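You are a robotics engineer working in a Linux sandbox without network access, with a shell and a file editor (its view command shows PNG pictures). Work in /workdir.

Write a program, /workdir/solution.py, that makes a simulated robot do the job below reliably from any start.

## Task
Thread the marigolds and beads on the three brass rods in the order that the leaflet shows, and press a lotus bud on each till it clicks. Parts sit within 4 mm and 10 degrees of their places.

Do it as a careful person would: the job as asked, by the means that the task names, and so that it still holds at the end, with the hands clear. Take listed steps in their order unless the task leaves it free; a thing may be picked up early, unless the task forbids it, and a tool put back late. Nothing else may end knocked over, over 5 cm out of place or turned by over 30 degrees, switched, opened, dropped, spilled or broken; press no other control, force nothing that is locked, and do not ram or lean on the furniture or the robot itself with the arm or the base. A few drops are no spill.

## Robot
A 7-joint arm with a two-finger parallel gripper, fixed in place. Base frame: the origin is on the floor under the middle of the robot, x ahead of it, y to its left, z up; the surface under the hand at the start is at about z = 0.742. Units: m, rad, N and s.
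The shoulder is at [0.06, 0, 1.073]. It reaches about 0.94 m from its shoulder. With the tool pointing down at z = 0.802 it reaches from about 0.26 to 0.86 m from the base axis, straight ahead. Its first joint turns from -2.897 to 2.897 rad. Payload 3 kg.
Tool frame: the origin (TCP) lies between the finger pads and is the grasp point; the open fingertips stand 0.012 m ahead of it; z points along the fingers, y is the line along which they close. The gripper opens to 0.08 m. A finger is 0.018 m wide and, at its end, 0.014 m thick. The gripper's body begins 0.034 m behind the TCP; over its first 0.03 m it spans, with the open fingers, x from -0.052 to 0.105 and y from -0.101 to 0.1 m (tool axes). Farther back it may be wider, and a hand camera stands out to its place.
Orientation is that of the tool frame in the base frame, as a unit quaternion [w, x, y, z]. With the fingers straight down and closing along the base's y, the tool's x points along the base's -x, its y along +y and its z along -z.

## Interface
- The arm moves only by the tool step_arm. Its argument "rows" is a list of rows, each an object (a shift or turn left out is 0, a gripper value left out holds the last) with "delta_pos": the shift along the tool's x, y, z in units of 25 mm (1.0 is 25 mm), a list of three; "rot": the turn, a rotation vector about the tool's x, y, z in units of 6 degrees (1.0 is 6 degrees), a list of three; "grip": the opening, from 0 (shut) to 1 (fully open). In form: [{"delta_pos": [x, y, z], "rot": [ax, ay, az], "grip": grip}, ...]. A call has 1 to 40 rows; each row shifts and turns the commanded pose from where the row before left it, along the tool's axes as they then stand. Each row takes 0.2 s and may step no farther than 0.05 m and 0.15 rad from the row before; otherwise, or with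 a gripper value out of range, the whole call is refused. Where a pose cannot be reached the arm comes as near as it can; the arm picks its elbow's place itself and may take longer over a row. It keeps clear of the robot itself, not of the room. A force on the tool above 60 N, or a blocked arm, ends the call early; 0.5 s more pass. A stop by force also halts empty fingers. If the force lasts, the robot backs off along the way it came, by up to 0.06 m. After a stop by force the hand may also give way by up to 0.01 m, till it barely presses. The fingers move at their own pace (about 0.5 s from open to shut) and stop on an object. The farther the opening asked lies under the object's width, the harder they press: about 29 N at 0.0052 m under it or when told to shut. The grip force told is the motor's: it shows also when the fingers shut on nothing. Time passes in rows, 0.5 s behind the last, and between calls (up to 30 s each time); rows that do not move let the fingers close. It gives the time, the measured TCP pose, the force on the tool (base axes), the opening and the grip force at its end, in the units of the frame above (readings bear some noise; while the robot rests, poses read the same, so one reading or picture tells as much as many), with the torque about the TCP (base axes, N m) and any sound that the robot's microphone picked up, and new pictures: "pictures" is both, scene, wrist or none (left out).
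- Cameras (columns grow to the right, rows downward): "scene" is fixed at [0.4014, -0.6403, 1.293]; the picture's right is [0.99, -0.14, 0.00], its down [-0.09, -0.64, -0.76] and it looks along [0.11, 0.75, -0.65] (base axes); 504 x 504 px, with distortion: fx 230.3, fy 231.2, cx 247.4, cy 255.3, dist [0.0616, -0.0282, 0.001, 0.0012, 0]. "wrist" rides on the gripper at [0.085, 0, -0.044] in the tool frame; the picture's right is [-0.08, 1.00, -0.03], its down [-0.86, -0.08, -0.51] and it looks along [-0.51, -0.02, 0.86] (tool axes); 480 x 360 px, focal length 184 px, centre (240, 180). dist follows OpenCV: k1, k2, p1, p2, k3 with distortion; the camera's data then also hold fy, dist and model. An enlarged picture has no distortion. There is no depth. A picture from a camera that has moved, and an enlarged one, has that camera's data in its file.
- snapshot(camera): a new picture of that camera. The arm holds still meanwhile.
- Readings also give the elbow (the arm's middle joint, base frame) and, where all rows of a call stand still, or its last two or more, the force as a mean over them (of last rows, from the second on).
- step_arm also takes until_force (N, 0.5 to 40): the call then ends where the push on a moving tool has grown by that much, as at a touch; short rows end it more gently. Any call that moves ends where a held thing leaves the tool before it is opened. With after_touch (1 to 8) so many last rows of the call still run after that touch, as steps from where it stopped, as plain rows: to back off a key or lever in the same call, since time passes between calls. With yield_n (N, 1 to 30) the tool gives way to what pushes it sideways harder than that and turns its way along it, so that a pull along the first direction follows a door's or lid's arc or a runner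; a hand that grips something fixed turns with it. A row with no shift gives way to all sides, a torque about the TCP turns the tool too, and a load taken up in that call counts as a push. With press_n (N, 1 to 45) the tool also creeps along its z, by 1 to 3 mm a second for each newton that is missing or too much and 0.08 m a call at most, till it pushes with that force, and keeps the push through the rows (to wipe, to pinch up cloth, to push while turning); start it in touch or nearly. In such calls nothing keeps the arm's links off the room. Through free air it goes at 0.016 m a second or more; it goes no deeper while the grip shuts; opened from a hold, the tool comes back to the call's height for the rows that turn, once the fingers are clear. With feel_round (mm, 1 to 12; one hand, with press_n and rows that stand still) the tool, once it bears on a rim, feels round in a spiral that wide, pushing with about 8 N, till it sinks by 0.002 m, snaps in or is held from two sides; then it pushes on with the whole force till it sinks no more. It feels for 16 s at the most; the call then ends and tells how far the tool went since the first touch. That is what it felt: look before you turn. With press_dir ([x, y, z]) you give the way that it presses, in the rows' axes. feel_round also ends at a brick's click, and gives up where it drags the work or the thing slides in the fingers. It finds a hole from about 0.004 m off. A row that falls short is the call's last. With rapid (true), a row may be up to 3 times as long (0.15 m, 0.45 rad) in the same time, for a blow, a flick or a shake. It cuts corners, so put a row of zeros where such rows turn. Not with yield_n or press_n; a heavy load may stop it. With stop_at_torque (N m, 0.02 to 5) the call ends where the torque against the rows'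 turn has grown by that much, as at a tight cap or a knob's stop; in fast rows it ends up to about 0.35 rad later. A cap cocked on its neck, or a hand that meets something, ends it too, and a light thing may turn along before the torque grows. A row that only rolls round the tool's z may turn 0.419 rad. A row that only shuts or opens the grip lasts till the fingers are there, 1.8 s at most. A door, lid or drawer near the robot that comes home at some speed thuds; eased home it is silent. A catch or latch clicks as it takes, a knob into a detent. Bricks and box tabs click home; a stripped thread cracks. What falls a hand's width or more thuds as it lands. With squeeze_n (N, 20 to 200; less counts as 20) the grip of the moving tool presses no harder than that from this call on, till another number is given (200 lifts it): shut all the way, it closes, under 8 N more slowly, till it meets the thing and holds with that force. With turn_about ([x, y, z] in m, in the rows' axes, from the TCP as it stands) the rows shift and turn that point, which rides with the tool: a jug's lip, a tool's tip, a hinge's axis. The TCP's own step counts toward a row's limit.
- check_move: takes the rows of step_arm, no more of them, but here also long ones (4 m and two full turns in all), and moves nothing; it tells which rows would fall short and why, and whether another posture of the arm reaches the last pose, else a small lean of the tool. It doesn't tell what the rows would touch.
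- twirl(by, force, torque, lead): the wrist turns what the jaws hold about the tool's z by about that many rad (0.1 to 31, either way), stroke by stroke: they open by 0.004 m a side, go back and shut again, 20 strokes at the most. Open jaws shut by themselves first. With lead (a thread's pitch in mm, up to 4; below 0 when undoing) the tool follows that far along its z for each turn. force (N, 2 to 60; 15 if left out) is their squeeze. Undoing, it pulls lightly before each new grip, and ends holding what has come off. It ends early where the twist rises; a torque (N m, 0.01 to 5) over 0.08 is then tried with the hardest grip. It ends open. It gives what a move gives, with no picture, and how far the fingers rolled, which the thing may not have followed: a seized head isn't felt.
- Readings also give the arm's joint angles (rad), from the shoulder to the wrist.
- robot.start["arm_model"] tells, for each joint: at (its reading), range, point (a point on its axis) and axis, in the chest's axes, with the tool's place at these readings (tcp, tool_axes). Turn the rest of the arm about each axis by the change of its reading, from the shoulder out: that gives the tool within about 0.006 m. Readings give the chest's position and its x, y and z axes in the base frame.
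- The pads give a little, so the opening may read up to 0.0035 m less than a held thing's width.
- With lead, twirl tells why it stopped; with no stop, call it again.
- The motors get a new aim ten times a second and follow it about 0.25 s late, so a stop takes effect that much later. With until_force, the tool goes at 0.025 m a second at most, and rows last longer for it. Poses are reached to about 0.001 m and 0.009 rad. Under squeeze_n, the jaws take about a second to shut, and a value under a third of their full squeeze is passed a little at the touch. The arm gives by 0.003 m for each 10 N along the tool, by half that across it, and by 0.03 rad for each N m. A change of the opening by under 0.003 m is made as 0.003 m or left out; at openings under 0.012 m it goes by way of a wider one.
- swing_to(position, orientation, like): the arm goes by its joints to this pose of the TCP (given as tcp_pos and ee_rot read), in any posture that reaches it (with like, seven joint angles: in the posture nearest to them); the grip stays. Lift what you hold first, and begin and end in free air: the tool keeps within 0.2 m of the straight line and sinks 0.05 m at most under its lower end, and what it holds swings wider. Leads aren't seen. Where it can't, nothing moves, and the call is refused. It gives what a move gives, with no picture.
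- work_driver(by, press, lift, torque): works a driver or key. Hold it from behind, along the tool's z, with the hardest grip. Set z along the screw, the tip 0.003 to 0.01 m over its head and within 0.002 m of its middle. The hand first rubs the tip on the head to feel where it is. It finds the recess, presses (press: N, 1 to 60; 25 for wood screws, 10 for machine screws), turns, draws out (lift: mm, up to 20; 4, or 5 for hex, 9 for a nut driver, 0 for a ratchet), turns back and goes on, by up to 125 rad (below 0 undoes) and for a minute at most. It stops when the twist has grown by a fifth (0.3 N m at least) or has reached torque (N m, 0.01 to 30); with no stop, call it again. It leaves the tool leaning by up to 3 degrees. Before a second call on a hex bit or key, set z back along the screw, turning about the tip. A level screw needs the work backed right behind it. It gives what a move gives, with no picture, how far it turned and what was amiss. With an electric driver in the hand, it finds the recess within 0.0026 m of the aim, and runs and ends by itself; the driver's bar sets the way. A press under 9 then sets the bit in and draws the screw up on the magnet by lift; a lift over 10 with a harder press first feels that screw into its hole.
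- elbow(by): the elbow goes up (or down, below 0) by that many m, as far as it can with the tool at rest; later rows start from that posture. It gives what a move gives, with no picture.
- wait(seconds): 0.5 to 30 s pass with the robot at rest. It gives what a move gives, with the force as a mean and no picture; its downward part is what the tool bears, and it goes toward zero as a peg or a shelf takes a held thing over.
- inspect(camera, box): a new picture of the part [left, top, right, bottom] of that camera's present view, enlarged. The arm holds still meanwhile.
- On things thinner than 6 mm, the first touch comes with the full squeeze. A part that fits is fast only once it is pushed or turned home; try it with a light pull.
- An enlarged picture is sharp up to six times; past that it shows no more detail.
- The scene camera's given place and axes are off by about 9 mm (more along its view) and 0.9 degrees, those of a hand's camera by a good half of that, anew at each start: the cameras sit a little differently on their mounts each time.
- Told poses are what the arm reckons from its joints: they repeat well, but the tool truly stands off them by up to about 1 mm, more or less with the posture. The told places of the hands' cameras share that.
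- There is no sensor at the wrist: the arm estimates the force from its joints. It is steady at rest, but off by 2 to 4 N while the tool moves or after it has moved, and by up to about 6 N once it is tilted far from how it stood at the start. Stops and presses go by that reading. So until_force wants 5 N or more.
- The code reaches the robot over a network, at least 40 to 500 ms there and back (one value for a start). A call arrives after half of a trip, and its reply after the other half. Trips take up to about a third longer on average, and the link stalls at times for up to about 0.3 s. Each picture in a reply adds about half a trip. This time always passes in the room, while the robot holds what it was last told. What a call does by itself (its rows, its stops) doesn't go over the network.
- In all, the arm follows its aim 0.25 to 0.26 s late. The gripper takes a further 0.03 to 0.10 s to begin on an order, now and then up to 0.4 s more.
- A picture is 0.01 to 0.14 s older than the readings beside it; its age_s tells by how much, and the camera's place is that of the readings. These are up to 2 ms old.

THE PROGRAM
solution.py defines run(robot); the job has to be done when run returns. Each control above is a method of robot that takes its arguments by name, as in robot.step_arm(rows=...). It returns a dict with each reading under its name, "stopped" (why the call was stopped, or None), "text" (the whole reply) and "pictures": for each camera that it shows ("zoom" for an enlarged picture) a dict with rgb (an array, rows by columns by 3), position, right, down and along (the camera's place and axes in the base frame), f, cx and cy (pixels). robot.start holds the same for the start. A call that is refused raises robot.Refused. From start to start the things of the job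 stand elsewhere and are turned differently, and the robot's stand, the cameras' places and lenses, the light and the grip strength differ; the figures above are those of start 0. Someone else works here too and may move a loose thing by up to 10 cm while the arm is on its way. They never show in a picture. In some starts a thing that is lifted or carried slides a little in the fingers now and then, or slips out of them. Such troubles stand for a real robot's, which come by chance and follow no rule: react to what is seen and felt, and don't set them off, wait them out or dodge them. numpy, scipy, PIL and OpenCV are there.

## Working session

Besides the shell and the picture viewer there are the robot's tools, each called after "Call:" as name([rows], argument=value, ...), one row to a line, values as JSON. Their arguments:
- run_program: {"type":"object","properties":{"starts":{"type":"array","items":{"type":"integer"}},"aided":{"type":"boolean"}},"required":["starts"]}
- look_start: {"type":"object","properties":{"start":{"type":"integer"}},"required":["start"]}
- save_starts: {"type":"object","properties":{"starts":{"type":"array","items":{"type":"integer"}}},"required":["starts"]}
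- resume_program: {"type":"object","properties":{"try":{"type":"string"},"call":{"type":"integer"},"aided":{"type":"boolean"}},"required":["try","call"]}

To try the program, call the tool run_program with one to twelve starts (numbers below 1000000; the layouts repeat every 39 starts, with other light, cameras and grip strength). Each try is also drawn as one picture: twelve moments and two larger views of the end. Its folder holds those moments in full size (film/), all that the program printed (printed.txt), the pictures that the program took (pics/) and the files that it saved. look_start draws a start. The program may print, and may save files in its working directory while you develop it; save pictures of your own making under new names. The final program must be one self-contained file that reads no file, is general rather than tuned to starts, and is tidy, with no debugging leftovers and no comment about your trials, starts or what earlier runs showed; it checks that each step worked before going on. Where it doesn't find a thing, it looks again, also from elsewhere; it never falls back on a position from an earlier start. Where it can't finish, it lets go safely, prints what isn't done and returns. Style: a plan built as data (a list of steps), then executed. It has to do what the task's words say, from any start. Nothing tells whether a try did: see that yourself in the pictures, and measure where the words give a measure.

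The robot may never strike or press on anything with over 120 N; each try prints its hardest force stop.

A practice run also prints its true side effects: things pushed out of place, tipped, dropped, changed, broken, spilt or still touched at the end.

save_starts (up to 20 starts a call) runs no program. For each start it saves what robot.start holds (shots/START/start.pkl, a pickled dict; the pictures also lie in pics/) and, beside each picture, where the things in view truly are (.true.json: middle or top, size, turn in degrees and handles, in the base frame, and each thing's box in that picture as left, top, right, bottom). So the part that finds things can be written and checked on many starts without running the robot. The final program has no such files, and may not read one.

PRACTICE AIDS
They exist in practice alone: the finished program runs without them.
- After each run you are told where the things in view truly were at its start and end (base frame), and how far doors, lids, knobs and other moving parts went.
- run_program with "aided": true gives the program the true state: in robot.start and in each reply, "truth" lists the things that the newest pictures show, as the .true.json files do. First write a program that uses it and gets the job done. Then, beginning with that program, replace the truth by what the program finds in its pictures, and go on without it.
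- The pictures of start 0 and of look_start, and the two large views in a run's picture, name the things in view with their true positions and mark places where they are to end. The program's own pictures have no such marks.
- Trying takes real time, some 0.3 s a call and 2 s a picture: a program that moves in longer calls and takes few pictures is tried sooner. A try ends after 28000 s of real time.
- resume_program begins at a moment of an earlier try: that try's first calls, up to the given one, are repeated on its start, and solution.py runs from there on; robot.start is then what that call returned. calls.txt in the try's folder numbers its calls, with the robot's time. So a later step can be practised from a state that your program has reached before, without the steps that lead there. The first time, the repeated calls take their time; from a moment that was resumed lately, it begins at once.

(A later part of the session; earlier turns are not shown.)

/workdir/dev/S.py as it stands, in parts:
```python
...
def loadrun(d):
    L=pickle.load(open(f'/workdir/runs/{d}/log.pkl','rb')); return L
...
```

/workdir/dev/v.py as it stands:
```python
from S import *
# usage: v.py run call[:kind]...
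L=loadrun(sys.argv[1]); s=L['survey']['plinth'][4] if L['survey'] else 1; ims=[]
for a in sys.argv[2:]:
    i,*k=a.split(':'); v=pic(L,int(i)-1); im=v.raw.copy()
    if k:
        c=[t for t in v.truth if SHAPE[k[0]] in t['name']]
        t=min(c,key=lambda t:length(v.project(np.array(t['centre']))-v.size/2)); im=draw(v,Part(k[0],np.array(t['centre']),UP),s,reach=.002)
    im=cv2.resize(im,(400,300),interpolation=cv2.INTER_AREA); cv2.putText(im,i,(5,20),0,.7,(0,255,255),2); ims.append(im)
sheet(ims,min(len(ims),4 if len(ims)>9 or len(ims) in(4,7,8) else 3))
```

Call:
run_program(starts=[1,14,9,10,12,13,15,16,18,20,22,23], aided=true)

```text
start 1: the program ran to its end; ended at 611 s after 469 calls; force stops 0; side effects: none; picture: runs/015_start1/film.png
truly, at the start (base frame, m): spire plinth middle [0.647, 0.294, 0.83], turned -42.0 degrees; silk marigold middle [0.503, 0.566, 0.761], turned -133.0 degrees; gilt bead middle [0.797, 0.224, 0.743], turned -126.0 degrees; silk marigold middle [0.567, 0.646, 0.753], turned -5.0 degrees; gilt bead middle [0.848, 0.085, 0.743], turned 20.0 degrees; silk marigold middle [0.537, 0.433, 0.761], turned 123.0 degrees; gilt bead middle [0.76, -0.019, 0.751], turned 19.0 degrees; silk marigold middle [0.465, 0.474, 0.761], turned 107.0 degrees; gilt bead middle [0.743, 0.045, 0.751], turned -3.0 degrees; silk marigold middle [0.331, 0.506, 0.753], turned 160.0 degrees; silk marigold middle [0.568, 0.525, 0.761], turned 80.0 degrees; gilt bead middle [0.766, 0.285, 0.743], turned 25.0 degrees; silk marigold middle [0.629, 0.576, 0.753], turned -2.0 degrees; lotus bud middle [0.78, 0.081, 0.768], turned 175.0 degrees; lotus bud middle [0.812, 0.008, 0.768], turned -137.0 degrees; lotus bud middle [0.588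, 0.101, 0.75], turned -88.0 degrees
truly, at the end (base frame, m): spire plinth middle [0.649, 0.295, 0.83], turned -42.0 degrees; silk marigold middle [0.714, 0.238, 0.775], turned -12.0 degrees; silk marigold middle [0.584, 0.354, 0.827], turned -35.0 degrees; silk marigold middle [0.648, 0.295, 0.791], turned 100.0 degrees; silk marigold middle [0.649, 0.296, 0.842], turned 97.0 degrees; silk marigold middle [0.583, 0.353, 0.775], turned 102.0 degrees; silk marigold middle [0.649, 0.295, 0.894], turned 38.0 degrees; silk marigold middle [0.714, 0.237, 0.827], turned 146.0 degrees; lotus bud middle [0.584, 0.353, 0.87], turned 132.0 degrees; lotus bud middle [0.714, 0.238, 0.87], turned -100.0 degrees; lotus bud middle [0.649, 0.295, 0.938], turned -79.0 degrees; marigold spire leaflet middle [0.892, 0.391, 0.868], turned -61.0 degrees
All three spires are threaded and capped.

start 14: the program ran to its end; ended at 591 s after 490 calls; force stops 0; side effects: none; picture: runs/015_start14/film.png
truly, at the start (base frame, m): spire plinth middle [0.63, 0.314, 0.842], turned -67.0 degrees; silk marigold middle [0.405, 0.53, 0.771], turned 65.0 degrees; gilt bead middle [0.885, 0.27, 0.754], turned -156.0 degrees; silk marigold middle [0.612, 0.552, 0.764], turned -136.0 degrees; gilt bead middle [0.937, 0.022, 0.754], turned -107.0 degrees; silk marigold middle [0.491, 0.455, 0.771], turned 168.0 degrees; gilt bead middle [0.813, 0.087, 0.762], turned -119.0 degrees; silk marigold middle [0.471, 0.567, 0.771], turned -40.0 degrees; gilt bead middle [0.774, 0.138, 0.762], turned -135.0 degrees; silk marigold middle [0.399, 0.251, 0.764], turned -79.0 degrees; silk marigold middle [0.56, 0.514, 0.771], turned 126.0 degrees; gilt bead middle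 [0.7, 0.356, 0.754], turned 115.0 degrees; silk marigold middle [0.244, 0.494, 0.764], turned -34.0 degrees; lotus bud middle [0.813, 0.157, 0.779], turned -105.0 degrees; lotus bud middle [0.86, 0.121, 0.779], turned -87.0 degrees; lotus bud middle [0.805, 0.3, 0.76], turned 120.0 degrees
truly, at the end (base frame, m): spire plinth middle [0.628, 0.315, 0.842], turned -67.0 degrees; silk marigold middle [0.663, 0.233, 0.786], turned 161.0 degrees; silk marigold middle [0.663, 0.235, 0.838], turned -62.0 degrees; gilt bead middle [0.629, 0.315, 0.828], turned -172.0 degrees; silk marigold middle [0.593, 0.397, 0.838], turned 133.0 degrees; silk marigold middle [0.628, 0.315, 0.854], turned -23.0 degrees; gilt bead middle [0.664, 0.234, 0.812], turned -57.0 degrees; silk marigold middle [0.593, 0.396, 0.786], turned -70.0 degrees; silk marigold middle [0.56, 0.514, 0.771], turned 126.0 degrees; gilt bead middle [0.7, 0.356, 0.754], turned 115.0 degrees; silk marigold middle [0.627, 0.316, 0.802], turned 46.0 degrees; lotus bud middle [0.823, 0.069, 0.768], turned -168.0 degrees; lotus bud middle [0.86, 0.121, 0.779], turned -87.0 degrees; lotus bud middle [0.556, 0.083, 0.76], turned 27.0 degrees
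Stopped: no bead part could be picked up. Not done: [('thread', 'bead', 1), ('thread', 'orange', 1), ('cap', 0), ('cap', 2), ('cap', 1)]

start 9: the program ran to its end; ended at 570 s after 457 calls; force stops 0; side effects: none; picture: runs/015_start9/film.png
truly, at the start (base frame, m): spire plinth middle [0.472, -0.26, 0.829], turned -113.0 degrees; silk marigold middle [0.54, -0.007, 0.761], turned -26.0 degrees; gilt bead middle [0.586, -0.499, 0.743], turned 134.0 degrees; silk marigold middle [0.422, 0.138, 0.753], turned 111.0 degrees; gilt bead middle [0.546, -0.719, 0.743], turned -105.0 degrees; silk marigold middle [0.494, -0.07, 0.761], turned -126.0 degrees; gilt bead middle [0.371, -0.552, 0.751], turned 66.0 degrees; silk marigold middle [0.563, -0.086, 0.761], turned -35.0 degrees; gilt bead middle [0.381, -0.5, 0.751], turned -41.0 degrees; silk marigold middle [0.596, 0.206, 0.761], turned 92.0 degrees; silk marigold middle [0.616, 0.01, 0.761], turned 102.0 degrees; gilt bead middle [0.539, -0.541, 0.743], turned -14.0 degrees; silk marigold middle [0.769, 0.002, 0.753], turned 22.0 degrees; lotus bud middle [0.46, -0.525, 0.768], turned -98.0 degrees; lotus bud middle [0.448, -0.587, 0.768], turned -101.0 degrees; lotus bud middle [0.328, -0.345, 0.75], turned 171.0 degrees
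truly, at the end (base frame, m): spire plinth middle [0.474, -0.259, 0.829], turned -114.0 degrees; silk marigold middle [0.473, -0.259, 0.893], turned -69.0 degrees; silk marigold middle [0.509, -0.179, 0.826], turned 92.0 degrees; silk marigold middle [0.438, -0.338, 0.826], turned 5.0 degrees; silk marigold middle [0.475, -0.259, 0.841], turned -41.0 degrees; silk marigold middle [0.509, -0.179, 0.775], turned 70.0 degrees; silk marigold middle [0.44, -0.338, 0.775], turned 132.0 degrees; silk marigold middle [0.474, -0.258, 0.79], turned -29.0 degrees; lotus bud middle [0.508, -0.18, 0.869], turned -128.0 degrees; lotus bud middle [0.439, -0.338, 0.869], turned -78.0 degrees; lotus bud middle [0.474, -0.259, 0.936], turned -32.0 degrees; marigold spire leaflet middle [0.804, -0.327, 0.868], turned -110.0 degrees; bead board middle [0.421, -0.539, 0.739], turned -102.0 degrees
All three spires are threaded and capped.

start 10: the program ran to its end; ended at 573 s after 458 calls; force stops 0; side effects: none; picture: runs/015_start10/film.png
truly, at the start (base frame, m): spire plinth middle [0.639, 0.156, 0.842], turned -76.0 degrees; silk marigold middle [0.584, 0.315, 0.767], turned 173.0 degrees; gilt bead middle [0.568, -0.147, 0.749], turned 19.0 degrees; silk marigold middle [0.725, 0.458, 0.76], turned 176.0 degrees; gilt bead middle [0.894, -0.177, 0.749], turned 65.0 degrees; silk marigold middle [0.652, 0.434, 0.767], turned 178.0 degrees; gilt bead middle [0.71, -0.138, 0.757], turned -163.0 degrees; silk marigold middle [0.551, 0.422, 0.767], turned -149.0 degrees; gilt bead middle [0.668, -0.079, 0.757], turned -170.0 degrees; silk marigold middle [0.486, 0.648, 0.76], turned -81.0 degrees; silk marigold middle [0.646, 0.364, 0.767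], turned -171.0 degrees; gilt bead middle [0.612, -0.214, 0.749], turned 123.0 degrees; silk marigold middle [0.773, 0.235, 0.76], turned 24.0 degrees; lotus bud middle [0.753, -0.063, 0.775], turned -46.0 degrees; lotus bud middle [0.744, -0.16, 0.775], turned 23.0 degrees; lotus bud middle [0.515, -0.021, 0.756], turned 111.0 degrees
truly, at the end (base frame, m): spire plinth middle [0.639, 0.155, 0.842], turned -76.0 degrees; silk marigold middle [0.639, 0.156, 0.911], turned 45.0 degrees; silk marigold middle [0.615, 0.247, 0.839], turned 42.0 degrees; silk marigold middle [0.638, 0.155, 0.8], turned -123.0 degrees; silk marigold middle [0.663, 0.063, 0.783], turned -52.0 degrees; silk marigold middle [0.615, 0.247, 0.783], turned 91.0 degrees; silk marigold middle [0.662, 0.064, 0.839], turned 60.0 degrees; lotus bud middle [0.662, 0.064, 0.886], turned 44.0 degrees; lotus bud middle [0.615, 0.246, 0.886], turned -104.0 degrees; lotus bud middle [0.639, 0.155, 0.959], turned 81.0 degrees; marigold spire leaflet middle [0.949, 0.22, 0.873], turned -79.0 degrees; bead board middle [0.721, -0.116, 0.744], turned -86.0 degrees
All three spires are threaded and capped.

start 12: the program ran to its end; ended at 527 s after 440 calls; force stops 0; side effects: none; picture: runs/015_start12/film.png
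truly, at the start (base frame, m): spire plinth middle [0.505, -0.053, 0.83], turned -85.0 degrees; silk marigold middle [0.512, 0.202, 0.762], turned 18.0 degrees; gilt bead middle [0.697, -0.159, 0.743], turned 29.0 degrees; silk marigold middle [0.66, 0.047, 0.753], turned 56.0 degrees; gilt bead middle [0.475, -0.421, 0.743], turned -132.0 degrees; silk marigold middle [0.571, 0.242, 0.762], turned -54.0 degrees; gilt bead middle [0.518, -0.371, 0.751], turned -138.0 degrees; silk marigold middle [0.518, 0.135, 0.762], turned -6.0 degrees; gilt bead middle [0.497, -0.282, 0.751], turned -116.0 degrees; silk marigold middle [0.362, 0.343, 0.753], turned 126.0 degrees; silk marigold middle [0.585, 0.145, 0.762], turned 100.0 degrees; gilt bead middle [0.649, -0.292, 0.743], turned -104.0 degrees; silk marigold middle [0.669, 0.246, 0.753], turned 70.0 degrees; lotus bud middle [0.562, -0.278, 0.768], turned -25.0 degrees; lotus bud middle [0.569, -0.356, 0.768], turned 38.0 degrees; lotus bud middle [0.651, -0.094, 0.75], turned 33.0 degrees
truly, at the end (base frame, m): spire plinth middle [0.505, -0.052, 0.83], turned -85.0 degrees; silk marigold middle [0.505, -0.052, 0.895], turned -7.0 degrees; gilt bead middle [0.497, 0.035, 0.801], turned -40.0 degrees; silk marigold middle [0.504, -0.053, 0.791], turned 136.0 degrees; silk marigold middle [0.513, -0.14, 0.827], turned -126.0 degrees; silk marigold middle [0.504, -0.051, 0.843], turned 7.0 degrees; silk marigold middle [0.498, 0.036, 0.775], turned 123.0 degrees; silk marigold middle [0.513, -0.139, 0.775], turned 69.0 degrees; silk marigold middle [0.497, 0.035, 0.827], turned 44.0 degrees; lotus bud middle [0.513, -0.14, 0.871], turned -14.0 degrees; lotus bud middle [0.497, 0.036, 0.871], turned 145.0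 degrees; lotus bud middle [0.505, -0.052, 0.939], turned 20.0 degrees; marigold spire leaflet middle [0.832, -0.007, 0.868], turned -86.0 degrees; bead board middle [0.528, -0.323, 0.739], turned -74.0 degrees
All three spires are threaded and capped.

start 13: the program ran to its end; ended at 689 s after 452 calls; force stops 0; side effects: none; picture: runs/015_start13/film.png
truly, at the start (base frame, m): spire plinth middle [0.521, -0.123, 0.843], turned -87.0 degrees; silk marigold middle [0.53, 0.182, 0.77], turned -94.0 degrees; gilt bead middle [0.575, -0.299, 0.752], turned -45.0 degrees; silk marigold middle [0.339, 0.229, 0.762], turned 140.0 degrees; gilt bead middle [0.306, -0.49, 0.752], turned -23.0 degrees; silk marigold middle [0.52, 0.085, 0.77], turned 137.0 degrees; gilt bead middle [0.447, -0.441, 0.76], turned -16.0 degrees; silk marigold middle [0.612, 0.173, 0.77], turned -11.0 degrees; gilt bead middle [0.435, -0.396, 0.76], turned -63.0 degrees; silk marigold middle [0.414, 0.352, 0.762], turned -32.0 degrees; silk marigold middle [0.616, 0.066, 0.77], turned 155.0 degrees; gilt bead middle [0.344, -0.222, 0.752], turned -32.0 degrees; silk marigold middle [0.641, 0.239, 0.77], turned -75.0 degrees; lotus bud middle [0.484, -0.37, 0.778], turned -96.0 degrees; lotus bud middle [0.514, -0.412, 0.778], turned 109.0 degrees; lotus bud middle [0.316, -0.371, 0.758], turned 109.0 degrees
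truly, at the end (base frame, m): spire plinth middle [0.522, -0.121, 0.843], turned -88.0 degrees; silk marigold middle [0.526, -0.213, 0.785], turned -35.0 degrees; silk marigold middle [0.518, -0.03, 0.84], turned 148.0 degrees; silk marigold middle [0.527, -0.214, 0.84], turned 135.0 degrees; silk marigold middle [0.523, -0.122, 0.856], turned -7.0 degrees; silk marigold middle [0.519, -0.03, 0.785], turned -118.0 degrees; silk marigold middle [0.523, -0.122, 0.911], turned 75.0 degrees; silk marigold middle [0.522, -0.121, 0.802], turned -78.0 degrees; lotus bud middle [0.526, -0.214, 0.886], turned -86.0 degrees; lotus bud middle [0.519, -0.029, 0.886], turned -149.0 degrees; lotus bud middle [0.522, -0.121, 0.957], turned -44.0 degrees; marigold spire leaflet middle [0.772, -0.172, 0.876], turned -81.0 degrees; bead board middle [0.472, -0.394, 0.747], turned -84.0 degrees
All three spires are threaded and capped.

start 15: the program ran to its end; ended at 759 s after 450 calls; force stops 0; side effects: none; picture: runs/015_start15/film.png
truly, at the start (base frame, m): spire plinth middle [0.56, -0.094, 0.833], turned -88.0 degrees; silk marigold middle [0.657, 0.343, 0.766], turned -49.0 degrees; gilt bead middle [0.65, -0.212, 0.749], turned -59.0 degrees; silk marigold middle [0.547, 0.42, 0.759], turned -170.0 degrees; silk marigold middle [0.623, 0.193, 0.766], turned -129.0 degrees; silk marigold middle [0.534, 0.101, 0.766], turned 145.0 degrees; silk marigold middle [0.564, 0.174, 0.766], turned 24.0 degrees; silk marigold middle [0.643, 0.069, 0.766], turned 67.0 degrees; silk marigold middle [0.456, 0.302, 0.759], turned -149.0 degrees; lotus bud middle [0.612, -0.294, 0.773], turned -25.0 degrees; lotus bud middle [0.626, -0.366, 0.773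], turned 170.0 degrees; marigold board middle [0.593, 0.217, 0.745], turned -91.0 degrees
truly, at the end (base frame, m): spire plinth middle [0.561, -0.091, 0.833], turned -88.0 degrees; silk marigold middle [0.558, -0.006, 0.78], turned 110.0 degrees; silk marigold middle [0.561, -0.091, 0.795], turned -128.0 degrees; silk marigold middle [0.564, -0.176, 0.83], turned 176.0 degrees; silk marigold middle [0.561, -0.091, 0.845], turned 153.0 degrees; silk marigold middle [0.56, -0.091, 0.895], turned 25.0 degrees; silk marigold middle [0.564, -0.176, 0.78], turned 11.0 degrees; silk marigold middle [0.557, -0.007, 0.83], turned -109.0 degrees; lotus bud middle [0.564, -0.175, 0.872], turned -14.0 degrees; lotus bud middle [0.557, -0.006, 0.872], turned -88.0 degrees; lotus bud middle [0.561, -0.091, 0.937], turned -53.0 degrees; marigold spire leaflet middle [0.886, -0.1, 0.874], turned -80.0 degrees; bead board middle [0.591, -0.357, 0.745], turned -79.0 degrees
All three spires are threaded and capped.

start 16: the program ran to its end; ended at 553 s after 446 calls; force stops 0; side effects: none; picture: runs/015_start16/film.png
truly, at the start (base frame, m): spire plinth middle [0.54, -0.124, 0.824], turned -97.0 degrees; silk marigold middle [0.612, 0.078, 0.76], turned 48.0 degrees; gilt bead middle [0.373, -0.419, 0.743], turned -83.0 degrees; silk marigold middle [0.41, 0.352, 0.752], turned -31.0 degrees; gilt bead middle [0.543, -0.279, 0.752], turned -123.0 degrees; silk marigold middle [0.527, 0.106, 0.76], turned 160.0 degrees; gilt bead middle [0.506, -0.397, 0.752], turned -33.0 degrees; silk marigold middle [0.566, 0.162, 0.76], turned -133.0 degrees; gilt bead middle [0.501, -0.325, 0.752], turned 11.0 degrees; silk marigold middle [0.516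, 0.427, 0.752], turned -177.0 degrees; silk marigold middle [0.637, 0.132, 0.76], turned 103.0 degrees; gilt bead middle [0.608, -0.565, 0.743], turned -138.0 degrees; silk marigold middle [0.783, 0.221, 0.752], turned 14.0 degrees; lotus bud middle [0.549, -0.354, 0.768], turned -54.0 degrees; lotus bud middle [0.546, -0.402, 0.768], turned -107.0 degrees; lotus bud middle [0.597, -0.465, 0.758], turned 169.0 degrees
truly, at the end (base frame, m): spire plinth middle [0.54, -0.127, 0.824], turned -97.0 degrees; silk marigold middle [0.53, -0.208, 0.773], turned 86.0 degrees; silk marigold middle [0.541, -0.126, 0.788], turned -30.0 degrees; silk marigold middle [0.53, -0.207, 0.821], turned -176.0 degrees; silk marigold middle [0.541, -0.127, 0.836], turned 179.0 degrees; silk marigold middle [0.552, -0.046, 0.773], turned 149.0 degrees; silk marigold middle [0.54, -0.126, 0.884], turned 104.0 degrees; silk marigold middle [0.551, -0.045, 0.821], turned -102.0 degrees; lotus bud middle [0.551, -0.045, 0.862], turned -83.0 degrees; lotus bud middle [0.53, -0.208, 0.862], turned 23.0 degrees; lotus bud middle [0.54, -0.127, 0.925], turned -73.0 degrees; marigold spire leaflet middle [0.865, -0.138, 0.868], turned -90.0 degrees; bead board middle [0.542, -0.378, 0.74], turned -86.0 degrees
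All three spires are threaded and capped.

start 18: the program ran to its end; ended at 533 s after 454 calls; force stops 0; side effects: none; picture: runs/015_start18/film.png
truly, at the start (base frame, m): spire plinth middle [0.436, 0.379, 0.844], turned -47.0 degrees; silk marigold middle [0.307, 0.508, 0.77], turned 74.0 degrees; gilt bead middle [0.57, -0.005, 0.751], turned 49.0 degrees; silk marigold middle [0.288, 0.741, 0.762], turned -140.0 degrees; gilt bead middle [0.688, 0.343, 0.751], turned 63.0 degrees; silk marigold middle [0.366, 0.581, 0.77], turned -54.0 degrees; gilt bead middle [0.602, 0.127, 0.759], turned 158.0 degrees; silk marigold middle [0.291, 0.639, 0.77], turned 82.0 degrees; gilt bead middle [0.554, 0.137, 0.759], turned -169.0 degrees; silk marigold middle [0.452, 0.515, 0.762], turned 6.0 degrees; silk marigold middle [0.24, 0.59, 0.77], turned 147.0 degrees; gilt bead middle [0.629, 0.313, 0.751], turned 144.0 degrees; silk marigold middle [0.008, 0.682, 0.762], turned 173.0 degrees; lotus bud middle [0.614, 0.209, 0.777], turned 97.0 degrees; lotus bud middle [0.651, 0.147, 0.777], turned 143.0 degrees; lotus bud middle [0.634, -0.039, 0.758], turned -37.0 degrees
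truly, at the end (base frame, m): spire plinth middle [0.435, 0.381, 0.844], turned -47.0 degrees; silk marigold middle [0.435, 0.381, 0.912], turned 116.0 degrees; silk marigold middle [0.372, 0.449, 0.84], turned 178.0 degrees; silk marigold middle [0.499, 0.313, 0.84], turned -85.0 degrees; silk marigold middle [0.436, 0.382, 0.857], turned 123.0 degrees; silk marigold middle [0.372, 0.45, 0.785], turned 164.0 degrees; silk marigold middle [0.498, 0.313, 0.785], turned -92.0 degrees; silk marigold middle [0.435, 0.38, 0.802], turned -110.0 degrees; lotus bud middle [0.499, 0.313, 0.887], turned 110.0 degrees; lotus bud middle [0.372, 0.449, 0.887], turned -100.0 degrees; lotus bud middle [0.435, 0.381, 0.959], turned -15.0 degrees; marigold spire leaflet middle [0.714, 0.557, 0.876], turned -59.0 degrees; bead board middle [0.615, 0.155, 0.747], turned -34.0 degrees
All three spires are threaded and capped.

start 20: the program ran to its end; ended at 600 s after 460 calls; force stops 0; side effects: none; picture: runs/015_start20/film.png
truly, at the start (base frame, m): spire plinth middle [0.536, -0.241, 0.834], turned -120.0 degrees; silk marigold middle [0.569, 0.03, 0.766], turned 168.0 degrees; gilt bead middle [0.673, -0.346, 0.748], turned 167.0 degrees; silk marigold middle [0.822, 0.021, 0.758], turned -172.0 degrees; gilt bead middle [0.579, -0.388, 0.748], turned 142.0 degrees; silk marigold middle [0.519, -0.015, 0.766], turned 10.0 degrees; gilt bead middle [0.449, -0.507, 0.756], turned -52.0 degrees; silk marigold middle [0.63, 0.024, 0.766], turned -81.0 degrees; gilt bead middle [0.483, -0.457, 0.756], turned 57.0 degrees; silk marigold middle [0.552, 0.166, 0.758], turned 128.0 degrees; silk marigold middle [0.653, 0.145, 0.766], turned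 -102.0 degrees; gilt bead middle [0.49, -0.688, 0.748], turned -152.0 degrees; silk marigold middle [0.619, -0.057, 0.766], turned 154.0 degrees; lotus bud middle [0.543, -0.484, 0.773], turned 169.0 degrees; lotus bud middle [0.486, -0.546, 0.773], turned -29.0 degrees; lotus bud middle [0.632, -0.479, 0.754], turned 100.0 degrees
truly, at the end (base frame, m): spire plinth middle [0.536, -0.24, 0.834], turned -120.0 degrees; silk marigold middle [0.536, -0.239, 0.897], turned 169.0 degrees; silk marigold middle [0.536, -0.241, 0.795], turned -180.0 degrees; silk marigold middle [0.493, -0.315, 0.83], turned 28.0 degrees; silk marigold middle [0.536, -0.24, 0.846], turned -45.0 degrees; silk marigold middle [0.494, -0.315, 0.779], turned -171.0 degrees; silk marigold middle [0.578, -0.165, 0.83], turned -124.0 degrees; lotus bud middle [0.578, -0.165, 0.873], turned 175.0 degrees; lotus bud middle [0.493, -0.315, 0.873], turned -29.0 degrees; lotus bud middle [0.536, -0.24, 0.94], turned 16.0 degrees; marigold spire leaflet middle [0.817, -0.297, 0.873], turned -101.0 degrees; bead board middle [0.484, -0.504, 0.744], turned -107.0 degrees
All three spires are threaded and capped.

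start 22: the program ran to its end; ended at 525 s after 460 calls; force stops 0; side effects: none; picture: runs/015_start22/film.png
truly, at the start (base frame, m): spire plinth middle [0.523, 0.008, 0.84], turned -84.0 degrees; silk marigold middle [0.478, 0.189, 0.766], turned 90.0 degrees; gilt bead middle [0.713, -0.314, 0.748], turned -120.0 degrees; silk marigold middle [0.677, 0.08, 0.759], turned -11.0 degrees; gilt bead middle [0.392, -0.174, 0.748], turned 113.0 degrees; silk marigold middle [0.554, 0.276, 0.766], turned -82.0 degrees; gilt bead middle [0.56, -0.279, 0.756], turned -9.0 degrees; silk marigold middle [0.561, 0.198, 0.766], turned -20.0 degrees; gilt bead middle [0.555, -0.221, 0.756], turned -2.0 degrees; silk marigold middle [0.636, 0.323, 0.759], turned -159.0 degrees; silk marigold middle [0.459, 0.256, 0.766], turned -92.0 degrees; gilt bead middle [0.685, -0.198, 0.748], turned 118.0 degrees; silk marigold middle [0.384, 0.177, 0.759], turned -95.0 degrees; lotus bud middle [0.618, -0.197, 0.774], turned -78.0 degrees; lotus bud middle [0.605, -0.269, 0.774], turned 89.0 degrees; lotus bud middle [0.477, -0.447, 0.755], turned 96.0 degrees
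truly, at the end (base frame, m): spire plinth middle [0.525, 0.008, 0.84], turned -84.0 degrees; silk marigold middle [0.525, 0.008, 0.908], turned 99.0 degrees; silk marigold middle [0.525, 0.009, 0.799], turned 70.0 degrees; silk marigold middle [0.515, 0.101, 0.837], turned -117.0 degrees; silk marigold middle [0.526, 0.009, 0.853], turned 24.0 degrees; silk marigold middle [0.515, 0.1, 0.782], turned -108.0 degrees; silk marigold middle [0.534, -0.085, 0.782], turned -72.0 degrees; silk marigold middle [0.535, -0.084, 0.837], turned -35.0 degrees; lotus bud middle [0.534, -0.084, 0.883], turned -78.0 degrees; lotus bud middle [0.516, 0.101, 0.883], turned -146.0 degrees; lotus bud middle [0.525, 0.008, 0.955], turned 51.0 degrees; marigold spire leaflet middle [0.847, 0.068, 0.872], turned -85.0 degrees; bead board middle [0.591, -0.259, 0.743], turned -74.0 degrees
All three spires are threaded and capped.

start 23: the program ran to its end; ended at 638 s after 485 calls; force stops 0; side effects: none; picture: runs/015_start23/film.png
truly, at the start (base frame, m): spire plinth middle [0.494, 0.362, 0.824], turned -50.0 degrees; silk marigold middle [0.343, 0.458, 0.758], turned -51.0 degrees; silk marigold middle [0.126, 0.401, 0.749], turned -55.0 degrees; gilt bead middle [0.562, 0.412, 0.74], turned -33.0 degrees; silk marigold middle [0.277, 0.519, 0.758], turned 150.0 degrees; gilt bead middle [0.695, 0.133, 0.748], turned 101.0 degrees; silk marigold middle [0.354, 0.579, 0.758], turned 49.0 degrees; gilt bead middle [0.619, 0.192, 0.748], turned -175.0 degrees; silk marigold middle [0.116, 0.784, 0.749], turned 35.0 degrees; silk marigold middle [0.379, 0.519, 0.758], turned 139.0 degrees; gilt bead middle [0.532, 0.179, 0.74], turned 44.0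 degrees; silk marigold middle [0.571, 0.507, 0.749], turned -26.0 degrees; lotus bud middle [0.682, 0.196, 0.765], turned 94.0 degrees; lotus bud middle [0.723, 0.162, 0.765], turned 44.0 degrees; lotus bud middle [0.683, 0.393, 0.746], turned -84.0 degrees; marigold board middle [0.277, 0.587, 0.736], turned -43.0 degrees
truly, at the end (base frame, m): spire plinth middle [0.495, 0.362, 0.824], turned -50.0 degrees; silk marigold middle [0.495, 0.363, 0.887], turned -91.0 degrees; silk marigold middle [0.494, 0.362, 0.786], turned -11.0 degrees; silk marigold middle [0.44, 0.427, 0.821], turned 139.0 degrees; silk marigold middle [0.494, 0.362, 0.836], turned 52.0 degrees; silk marigold middle [0.44, 0.428, 0.771], turned -135.0 degrees; silk marigold middle [0.55, 0.296, 0.771], turned 179.0 degrees; silk marigold middle [0.55, 0.296, 0.821], turned 47.0 degrees; lotus bud middle [0.44, 0.427, 0.864], turned 48.0 degrees; lotus bud middle [0.55, 0.297, 0.864], turned 85.0 degrees; lotus bud middle [0.495, 0.362, 0.93], turned 129.0 degrees; marigold spire leaflet middle [0.703, 0.581, 0.865], turned -43.0 degrees; bead board middle [0.683, 0.178, 0.736], turned -48.0 degrees
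All three spires are threaded and capped.
```

```bash
cd /workdir; for d in runs/015_*; do echo == $d; grep -E 'LOST|GONE|SHIFT|REFUSED|CRASH|LOOK|TIGHT|follow|later|survey|confirm|! ' $d/log.txt | grep -v -E "thud|snap" | cut -c1-150; done
```

```text
== runs/015_start1
49 44s confirm bud [0.7777, 0.0804, 0.7687] True
51 46s confirm bead [0.7615, 0.2842, 0.7479] True
53 50s confirm white [0.4656, 0.4752, 0.7578] True
55 53s confirm yellow [0.6261, 0.5734, 0.7578] True
55 53s survey {} 15
55 53s STEP ('survey',)
55 53s survey {} 15
55 53s later [3.0, 0.3, 0.2, 0.3, 0.3, 1.4, inf, 9.8, 0.2, 1.3, 0.1, 1.2, 1.1, 0.2, 0.3]
55 53s SHIFT bead [0.7647, 0.2853, 0.7479]
75 86s SHIFT bead [0.7938, 0.2253, 0.7479]
376 494s follow 0.59275687 [0.6478, 0.2949, 0.736, 0.8404, 0.989] {0: array([0.581, 0.352, 0.857]), 1: array([0.646, 0.294, 0.925]), 2: array([0.711, 
== runs/015_start10
49 40s confirm bead [0.5677, -0.1451, 0.7543] True
51 44s confirm bud [0.7522, -0.0618, 0.7767] True
53 46s confirm yellow [0.7697, 0.2329, 0.765] True
55 47s confirm orange [0.6485, 0.3646, 0.765] True
57 49s confirm orange [0.4838, 0.6448, 0.765] True
57 49s survey {} 15
57 49s STEP ('survey',)
57 49s survey {} 15
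57 49s later [2.6, 0.2, 0.2, 0.1, 0.4, 0.3, 0.4, 2.8, 0.2, 0.3, 2.2, 0.9, 0.6, 3.7, 0.4]
116 125s GONE
368 464s ! step_arm stopped in row 5: the force on the tool changed by as much as was asked; the commanded pose now lies on the ro []
== runs/015_start12
49 38s confirm bud [0.561, -0.2775, 0.7693] True
51 40s confirm bud [0.6512, -0.0949, 0.7509] True
53 42s confirm orange [0.5867, 0.1448, 0.7584] True
55 44s confirm orange [0.3636, 0.3421, 0.7584] True
55 44s survey {} 15
55 44s STEP ('survey',)
55 44s survey {} 15
55 44s later [0.4, 0.5, 0.5, 0.6, 1.2, 0.6, 5.4, 1.4, 1.5, 0.4, 0.5, 0.9, 0.7, 0.6, 0.5]
438 526s LOOK AGAIN
== runs/015_start13
54 62s confirm bead [0.3054, -0.4902, 0.7552] True
56 65s confirm bud [0.482, -0.3687, 0.7773] True
58 70s confirm yellow [0.3391, 0.2277, 0.7657] True
58 70s survey {} 15
58 70s STEP ('survey',)
58 70s survey {} 15
58 70s later [0.9, 0.3, 0.2, 1.4, 1.2, 2.1, 0.4, 0.4, 0.3, 0.4, 0.5, 1.6, 0.3, 0.8, 0.3]
267 399s GONE
389 590s ! step_arm stopped in row 6: the force on the tool changed by as much as was asked; the commanded pose now lies on the ro []
390 592s ! step_arm stopped in row 6: the force on the tool changed by as much as was asked; the commanded pose now lies on the ro []
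417 633s ! step_arm stopped in row 6: the force on the tool changed by as much as was asked; the commanded pose now lies on the ro []
447 681s ! step_arm stopped in row 7: the force on the tool changed by as much as was asked; the commanded pose now lies on the ro []
== runs/015_start14
53 40s confirm bead [0.7066, -0.2915, 0.7575] True
55 43s confirm bead [0.8142, 0.085, 0.7575] True
57 44s confirm bud [0.8156, 0.3014, 0.76] True
59 46s confirm yellow [0.4939, 0.4546, 0.7676] True
59 46s survey {} 16
59 46s STEP ('survey',)
59 46s survey {} 16
59 46s later [0.1, 0.4, 0.6, 1.6, 1.0, 5.1, 0.7, 0.7, 13.3, 1.1, 12.0, 11.6, 0.1, 0.4, 0.1, 0.5]
59 46s SHIFT bud [0.8131, 0.3008, 0.76]
79 76s SHIFT bead [0.701, 0.353, 0.7575]
83 87s SHIFT bead [0.8842, 0.2681, 0.7575]
181 220s GONE
387 470s confirm bead [0.7071, -0.2908, 0.7575] True
387 470s survey {} 6
396 486s GONE
418 505s confirm bead [0.7069, -0.2909, 0.7575] True
418 505s survey {} 6
427 520s GONE
449 538s confirm bead [0.7065, -0.2903, 0.7575] True
449 538s survey {} 6
458 554s GONE
480 573s confirm bead [0.7065, -0.2906, 0.7575] True
480 573s survey {} 6
489 590s GONE
== runs/015_start15
50 62s confirm bud [0.6104, -0.2932, 0.7738] True
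52 65s confirm bead [0.4319, -0.4223, 0.7537] True
54 69s confirm bud [0.7426, -0.5228, 0.7561] True
56 74s confirm white [0.5342, 0.103, 0.7633] True
58 77s confirm yellow [0.4563, 0.3039, 0.7633] True
60 81s confirm orange [0.6594, 0.345, 0.7633] True
60 81s survey {} 15
60 81s STEP ('survey',)
60 81s survey {} 15
60 81s later [0.4, 0.3, 2.1, 0.6, 0.9, 0.7, 0.4, 4.6, 0.7, 0.2, 0.3, 0.7, 0.3, 0.2, 0.2]
182 307s follow 0.668478 [0.5613, -0.0919, 0.7422, 0.0563, 0.9579] {0: array([ 0.557, -0.008,  0.86 ]), 1: array([ 0.561, -0.092,  0.925]), 2: array([
== runs/015_start16
50 40s confirm bud [0.5472, -0.3531, 0.7677] True
52 43s confirm bead [0.3738, -0.4165, 0.7483] True
54 48s confirm yellow [0.4104, 0.3494, 0.7575] True
56 51s confirm bead [0.8566, 0.4905, 0.7483] True
56 51s survey {} 15
56 51s STEP ('survey',)
56 51s survey {} 15
56 51s later [0.6, 0.3, 0.3, 0.6, 0.5, 2.8, 2.8, 1.3, 0.4, 0.3, 1.0, 0.6, 0.7, 0.3, 0.2]
178 210s follow 0.69051063 [0.5389, -0.1262, 0.7372, -0.1223, 0.9225] {0: array([ 0.548, -0.045,  0.851]), 1: array([ 0.539, -0.126,  0.913]), 2: arra
== runs/015_start18
53 38s confirm bud [0.6317, -0.0391, 0.7571] True
55 39s confirm bud [0.6116, 0.2083, 0.7768] True
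57 42s confirm yellow [0.3673, 0.5827, 0.7651] True
59 45s confirm yellow [0.0087, 0.6803, 0.7651] True
59 45s survey {} 15
59 45s STEP ('survey',)
59 45s survey {} 15
59 45s later [2.5, 0.3, 0.2, 0.4, 0.3, 0.3, 1.7, 1.1, 0.2, 0.5, 0.2, 2.3, 0.4, 1.1, 0.1]
== runs/015_start20
49 43s confirm bead [0.4837, -0.4566, 0.7525] True
51 46s confirm bead [0.6712, -0.3441, 0.7525] True
53 48s confirm bead [0.4894, -0.6837, 0.7525] True
55 51s confirm yellow [0.6206, -0.0576, 0.7623] True
57 54s confirm orange [0.5518, 0.1665, 0.7623] True
59 58s confirm yellow [0.8183, 0.0211, 0.7623] True
59 58s survey {} 15
59 58s STEP ('survey',)
59 58s survey {} 15
59 58s later [0.4, 0.2, 0.3, 1.1, 0.6, 17.1, 2.0, 3.2, 1.8, 0.6, 0.2, 0.3, 0.1, 0.2, 0.8]
256 327s follow 0.6635613 [0.5366, -0.2402, 0.7408, -0.514, 0.9776] {0: array([ 0.577, -0.164,  0.861]), 1: array([ 0.535, -0.24 ,  0.928]), 2: array(
390 502s ! step_arm stopped in row 7: the force on the tool changed by as much as was asked; the commanded pose now lies on the ro []
417 538s ! step_arm stopped in row 7: the force on the tool changed by as much as was asked; the commanded pose now lies on the ro []
421 542s SHIFT bud [0.6326, -0.4831, 0.755]
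428 552s SHIFT bud [0.6321, -0.4786, 0.755]
431 560s GONE
== runs/015_start22
79 64s confirm yellow [0.3847, 0.1785, 0.7627] True
79 64s survey {} 15
79 64s STEP ('survey',)
79 64s survey {} 15
79 64s later [1.1, 2.1, 0.7, 0.4, 0.3, 0.5, 1.2, 0.6, 0.7, 1.2, 0.4, 0.3, 1.0, 0.5, 2.0]
== runs/015_start23
62 60s confirm bead [0.562, 0.411, 0.7436] True
64 62s confirm orange [0.3796, 0.5206, 0.7532] True
66 65s confirm orange [0.1155, 0.7783, 0.7532] True
66 65s survey {} 15
66 65s STEP ('survey',)
66 65s survey {} 15
66 65s later [0.5, 0.2, 0.4, 1.1, 0.3, 0.7, 0.7, inf, 4.7, 0.2, 0.2, 1.0, 0.7, 1.2, 0.5]
66 65s SHIFT bud [0.6816, 0.396, 0.746]
321 428s GONE
393 521s follow 0.6397992 [0.4952, 0.3612, 0.732, 0.6961, 0.9633] {0: array([0.439, 0.426, 0.85 ]), 1: array([0.494, 0.361, 0.916]), 2: array([0.549, 
== runs/015_start9
50 38s confirm bud [0.4592, -0.5246, 0.7668] True
52 41s confirm bead [0.5424, -0.7151, 0.7461] True
54 44s confirm yellow [0.4231, 0.1373, 0.756] True
56 47s confirm orange [0.5978, 0.2065, 0.756] True
56 47s survey {} 15
56 47s STEP ('survey',)
56 47s survey {} 15
56 47s later [0.3, 0.4, 0.9, 0.9, 1.1, 0.2, 0.3, 0.9, 0.5, 1.1, 0.5, 4.5, 0.6, 0.4, 0.2]
442 556s ! step_arm stopped in row 3: the force on the tool changed by as much as was asked; the commanded pose now lies on the ro []
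447 560s ! step_arm stopped in row 3: the force on the tool changed by as much as was asked; the commanded pose now lies on the ro []
```

```bash
cd /workdir && awk '$1>=56 && $1<=100' runs/015_start14/log.txt | cut -c1-170; echo; awk '$1>=385 && $1<=400' runs/015_start14/log.txt | cut -c1-170; echo; awk '$1>=417 && $1<=460' runs/015_start20/log.txt | cut -c1-170; cd dev; python v.py 015_start14 53 81 82 83 387 396
```

```text
57 44s confirm bud [0.8156, 0.3014, 0.76] True
59 46s confirm yellow [0.4939, 0.4546, 0.7676] True
59 46s survey {} 16
59 46s STEP ('survey',)
59 46s survey {} 16
59 46s STEP ('make_room',)
59 46s later [0.1, 0.4, 0.6, 1.6, 1.0, 5.1, 0.7, 0.7, 13.3, 1.1, 12.0, 11.6, 0.1, 0.4, 0.1, 0.5]
59 46s SHIFT bud [0.8131, 0.3008, 0.76]
61 51s measure bud 0.005 0.18 [0.8125, 0.3025, 0.76] [0.8683, 0.4961, -0.0008] ERR [7.5, 2.5, 0.0] tilt 90
61 51s grasp 4.6 [7.0, 10.0] 0.811
65 56s measure bud 0.007 0.34 [0.809, 0.3016, 0.758] [0.8897, 0.4563, -0.0163] ERR [4.0, 1.6, -2.0] tilt 90
68 60s measure bud 0.004 0.64 [0.805, 0.2995, 0.7606] [0.8968, 0.4423, -0.0066] ERR [-0.0, -0.5, 0.6] tilt 90
69 61s closed in [0.229, -0.3016, 1.0837]
71 63s lifted 0.0275 [1.1, -0.0, 8.8] [-0.9846, -0.0628, 0.1634]
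79 76s SHIFT bead [0.701, 0.353, 0.7575]
82 85s measure bead 0.005 0.88 [0.6999, 0.3536, 0.7535] [0.0537, 0.0195, 0.9984] ERR [-0.1, -2.4, -0.5] tilt 0
82 85s grasp 5.9 [-36.0, -20.0] 0.731
83 87s SHIFT bead [0.8842, 0.2681, 0.7575]
85 92s measure bead 0.005 0.9 [0.8871, 0.2679, 0.7535] [0.0152, 0.0128, 0.9998] ERR [2.1, -2.1, -0.5] tilt 0
85 92s grasp 8.8 [20.0, 30.0] 0.869
89 97s measure bead 0.007 0.98 [0.8861, 0.2704, 0.7537] [-0.0282, -0.0133, 0.9995] ERR [1.1, 0.4, -0.3] tilt 0
92 100s measure bead 0.004 0.81 [0.8851, 0.2697, 0.7544] [-0.0016, 0.0043, 1.0] ERR [0.1, -0.3, 0.4] tilt 0
93 102s closed in [0.3256, -0.2911, -0.0008]
95 104s lifted 0.0219 [3.4, 0.0, 8.3] [-0.5037, -0.0017, -0.8639]

387 470s confirm bead [0.7071, -0.2908, 0.7575] True
387 470s survey {} 6
389 472s measure bead 0.005 0.28 [0.7881, -0.3781, 0.7615] [-0.0084, -0.0098, 0.9999] ERR [124.1, -612.1, -50.5] tilt 0
389 472s grasp 4.2 [-10.0, 20.0] 0.82
393 477s measure bead 0.007 0.15 [0.7849, -0.3822, 0.7606] [0.0081, 0.0033, 1.0] ERR [120.9, -616.2, -51.4] tilt 0
396 486s GONE

417 538s ! step_arm stopped in row 7: the force on the tool changed by as much as was asked; the commanded pose now lies on the ro []
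417 538s press 14 False [0.4, -0.3, -0.9]
418 540s ! step_arm stopped in row 7: the force on the tool changed by as much as was asked; the commanded pose now lies on the ro ['heard: snap']
418 540s press 22 True [0.6, -0.5, -2.0]
421 542s sits 1.0 ERR [-0.5, 0.5, -0.2] tilt 0
421 542s STEP ('cap', 1)
421 542s SHIFT bud [0.6326, -0.4831, 0.755]
424 547s measure bud 0.005 0.77 [0.6321, -0.4786, 0.755] [0.182, -0.9833, -0.0066] ERR [0.1, 0.4, 1.0] tilt 90
424 547s grasp 11.9 [138.0, -14.0] 0.746
428 552s measure bud 0.007 0.0 [0.6321, -0.4786, 0.755] [0.182, -0.9833, -0.0066] ERR [1.1, -50.6, 1.0] tilt 90
428 552s SHIFT bud [0.6321, -0.4786, 0.755]
431 560s GONE
433 565s measure bud 0.005 0.74 [0.6319, -0.3924, 0.755] [0.0074, -0.9999, -0.011] ERR [-0.1, 0.6, 1.0] tilt 90
433 565s grasp 11.2 [126.0, 10.0] 0.694
437 570s measure bud 0.007 0.93 [0.6319, -0.3934, 0.7553] [0.0093, -0.9998, -0.0181] ERR [-0.1, -0.4, 1.3] tilt 90
440 574s measure bud 0.004 0.72 [0.6319, -0.3926, 0.7546] [0.0103, -0.9998, -0.0169] ERR [-0.1, 0.4, 0.6] tilt 90
441 576s closed in [0.4699, -0.681, -0.3374]
443 578s lifted 0.0264 [0.5, 0.0, 9.4] [0.9863, -0.0035, -0.1648]
443 578s thread 1.9 59.0
447 584s eyelet 0.75 [1.3, 1.0, 0.0]
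447 584s tip 1 0.94 [0.6817, -0.0635, 0.0]
452 590s in hand 0.64 [1.3, -0.1, -0.6] [-0.0002, 0.0001, -0.0011] ERR [0.8, 0.5, 0.9] tilt 1
455 594s engage [0.0, 0.0] [0.6, 0.4, -9.8] 9.0 0.0264
456 596s ! step_arm stopped in row 6: the force on the tool changed by as much as was asked; the commanded pose now lies on the ro ['heard: snap']
456 596s press 14 True [0.1, 0.1, -1.5]
459 599s sits 1.0 ERR [0.5, 0.3, -0.8] tilt 0Traceback (most recent call last):
  File "/workdir/dev/v.py", line 5, in <module>
    i,*k=a.split(':'); v=pic(L,int(i)-1); im=v.raw.copy()
                         ~~~^^^^^^^^^^^^
  File "/workdir/dev/S.py", line 40, in pic
    n,k,e=L['calls'][i]; name,p=next(iter(e['pictures'].items())); p=dict(p,rgb=cv2.imdecode(p['rgb'],1))
                                ~~~~^^^^^^^^^^^^^^^^^^^^^^^^^^^^^
StopIteration
```

```bash
cd /workdir/dev; python v.py 015_start14 53 82 387 389 393 396; python - <<'E'
from S import *
L=loadrun('015_start14')
for i in range(78,86):
    nm,k,e=L['calls'][i]
    print(i+1,nm,np.round(e.get('tcp_pos',[0]),3),np.round(e.get('joint angles',[0]),2),e.get('stopped'))
L=loadrun('015_start20')
for i in range(421,434):
    nm,k,e=L['calls'][i]
    print(i+1,nm,np.round(e.get('tcp_pos',[0]),3),[t['centre'] for t in e.get('truth',[]) if 'bud' in t['name']])
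E
```

```text
79 step_arm [0.55  0.08  0.849] [ 0.28  0.24 -0.16  2.55 -0.44  0.12  1.63] None
80 step_arm [0.55  0.079 1.045] [ 0.24 -0.23 -0.06  2.47 -0.19  0.65  1.39] None
81 swing_to [0.699 0.352 1.046] [ 0.48  0.51  0.04  1.46 -0.04  1.03 -2.98] None
82 inspect [0] [0] None
83 step_arm [0.699 0.352 1.046] [ 0.48  0.51  0.04  1.46 -0.04  1.03 -2.97] None
84 swing_to [0.754 0.226 1.045] [ 0.33  0.78 -0.01  0.95 -0.04  1.56 -0.33] None
85 inspect [0] [0] None
86 step_arm [0.754 0.226 1.045] [ 0.33  0.78 -0.01  0.95 -0.04  1.56 -0.33] None
422 step_arm [ 0.493 -0.314  1.042] [[0.579, -0.165, 0.873], [0.494, -0.315, 0.873], [0.632, -0.479, 0.754]]
423 swing_to [ 0.618 -0.471  1.041] [[0.579, -0.165, 0.873], [0.494, -0.315, 0.873], [0.632, -0.479, 0.754]]
424 inspect [0] [[0.579, -0.165, 0.873], [0.494, -0.315, 0.873], [0.632, -0.479, 0.754]]
425 step_arm [ 0.618 -0.471  1.041] [[0.579, -0.165, 0.873], [0.494, -0.315, 0.873], [0.632, -0.479, 0.754]]
426 swing_to [ 0.631 -0.478  1.041] [[0.579, -0.165, 0.873], [0.494, -0.315, 0.873], [0.632, -0.479, 0.754]]
427 step_arm [ 0.631 -0.478  0.815] [[0.579, -0.165, 0.873], [0.494, -0.315, 0.873], [0.632, -0.46, 0.755]]
428 inspect [0] [[0.579, -0.165, 0.873], [0.494, -0.315, 0.873], [0.631, -0.428, 0.754]]
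429 step_arm [ 0.63 -0.48  1.04] [[0.579, -0.165, 0.873], [0.494, -0.315, 0.873], [0.632, -0.393, 0.754]]
430 swing_to [ 0.62  -0.468  1.041] [[0.579, -0.165, 0.873], [0.494, -0.315, 0.873], [0.632, -0.393, 0.754]]
431 inspect [0] [[0.579, -0.165, 0.873], [0.494, -0.315, 0.873], [0.632, -0.393, 0.754]]
432 swing_to [ 0.631 -0.396  1.041] [[0.579, -0.165, 0.873], [0.494, -0.315, 0.873], [0.632, -0.393, 0.754]]
433 inspect [0] [[0.579, -0.165, 0.873], [0.494, -0.315, 0.873], [0.632, -0.393, 0.754]]
434 step_arm [ 0.631 -0.396  1.041] [[0.579, -0.165, 0.873], [0.494, -0.315, 0.873], [0.632, -0.393, 0.754]]
```

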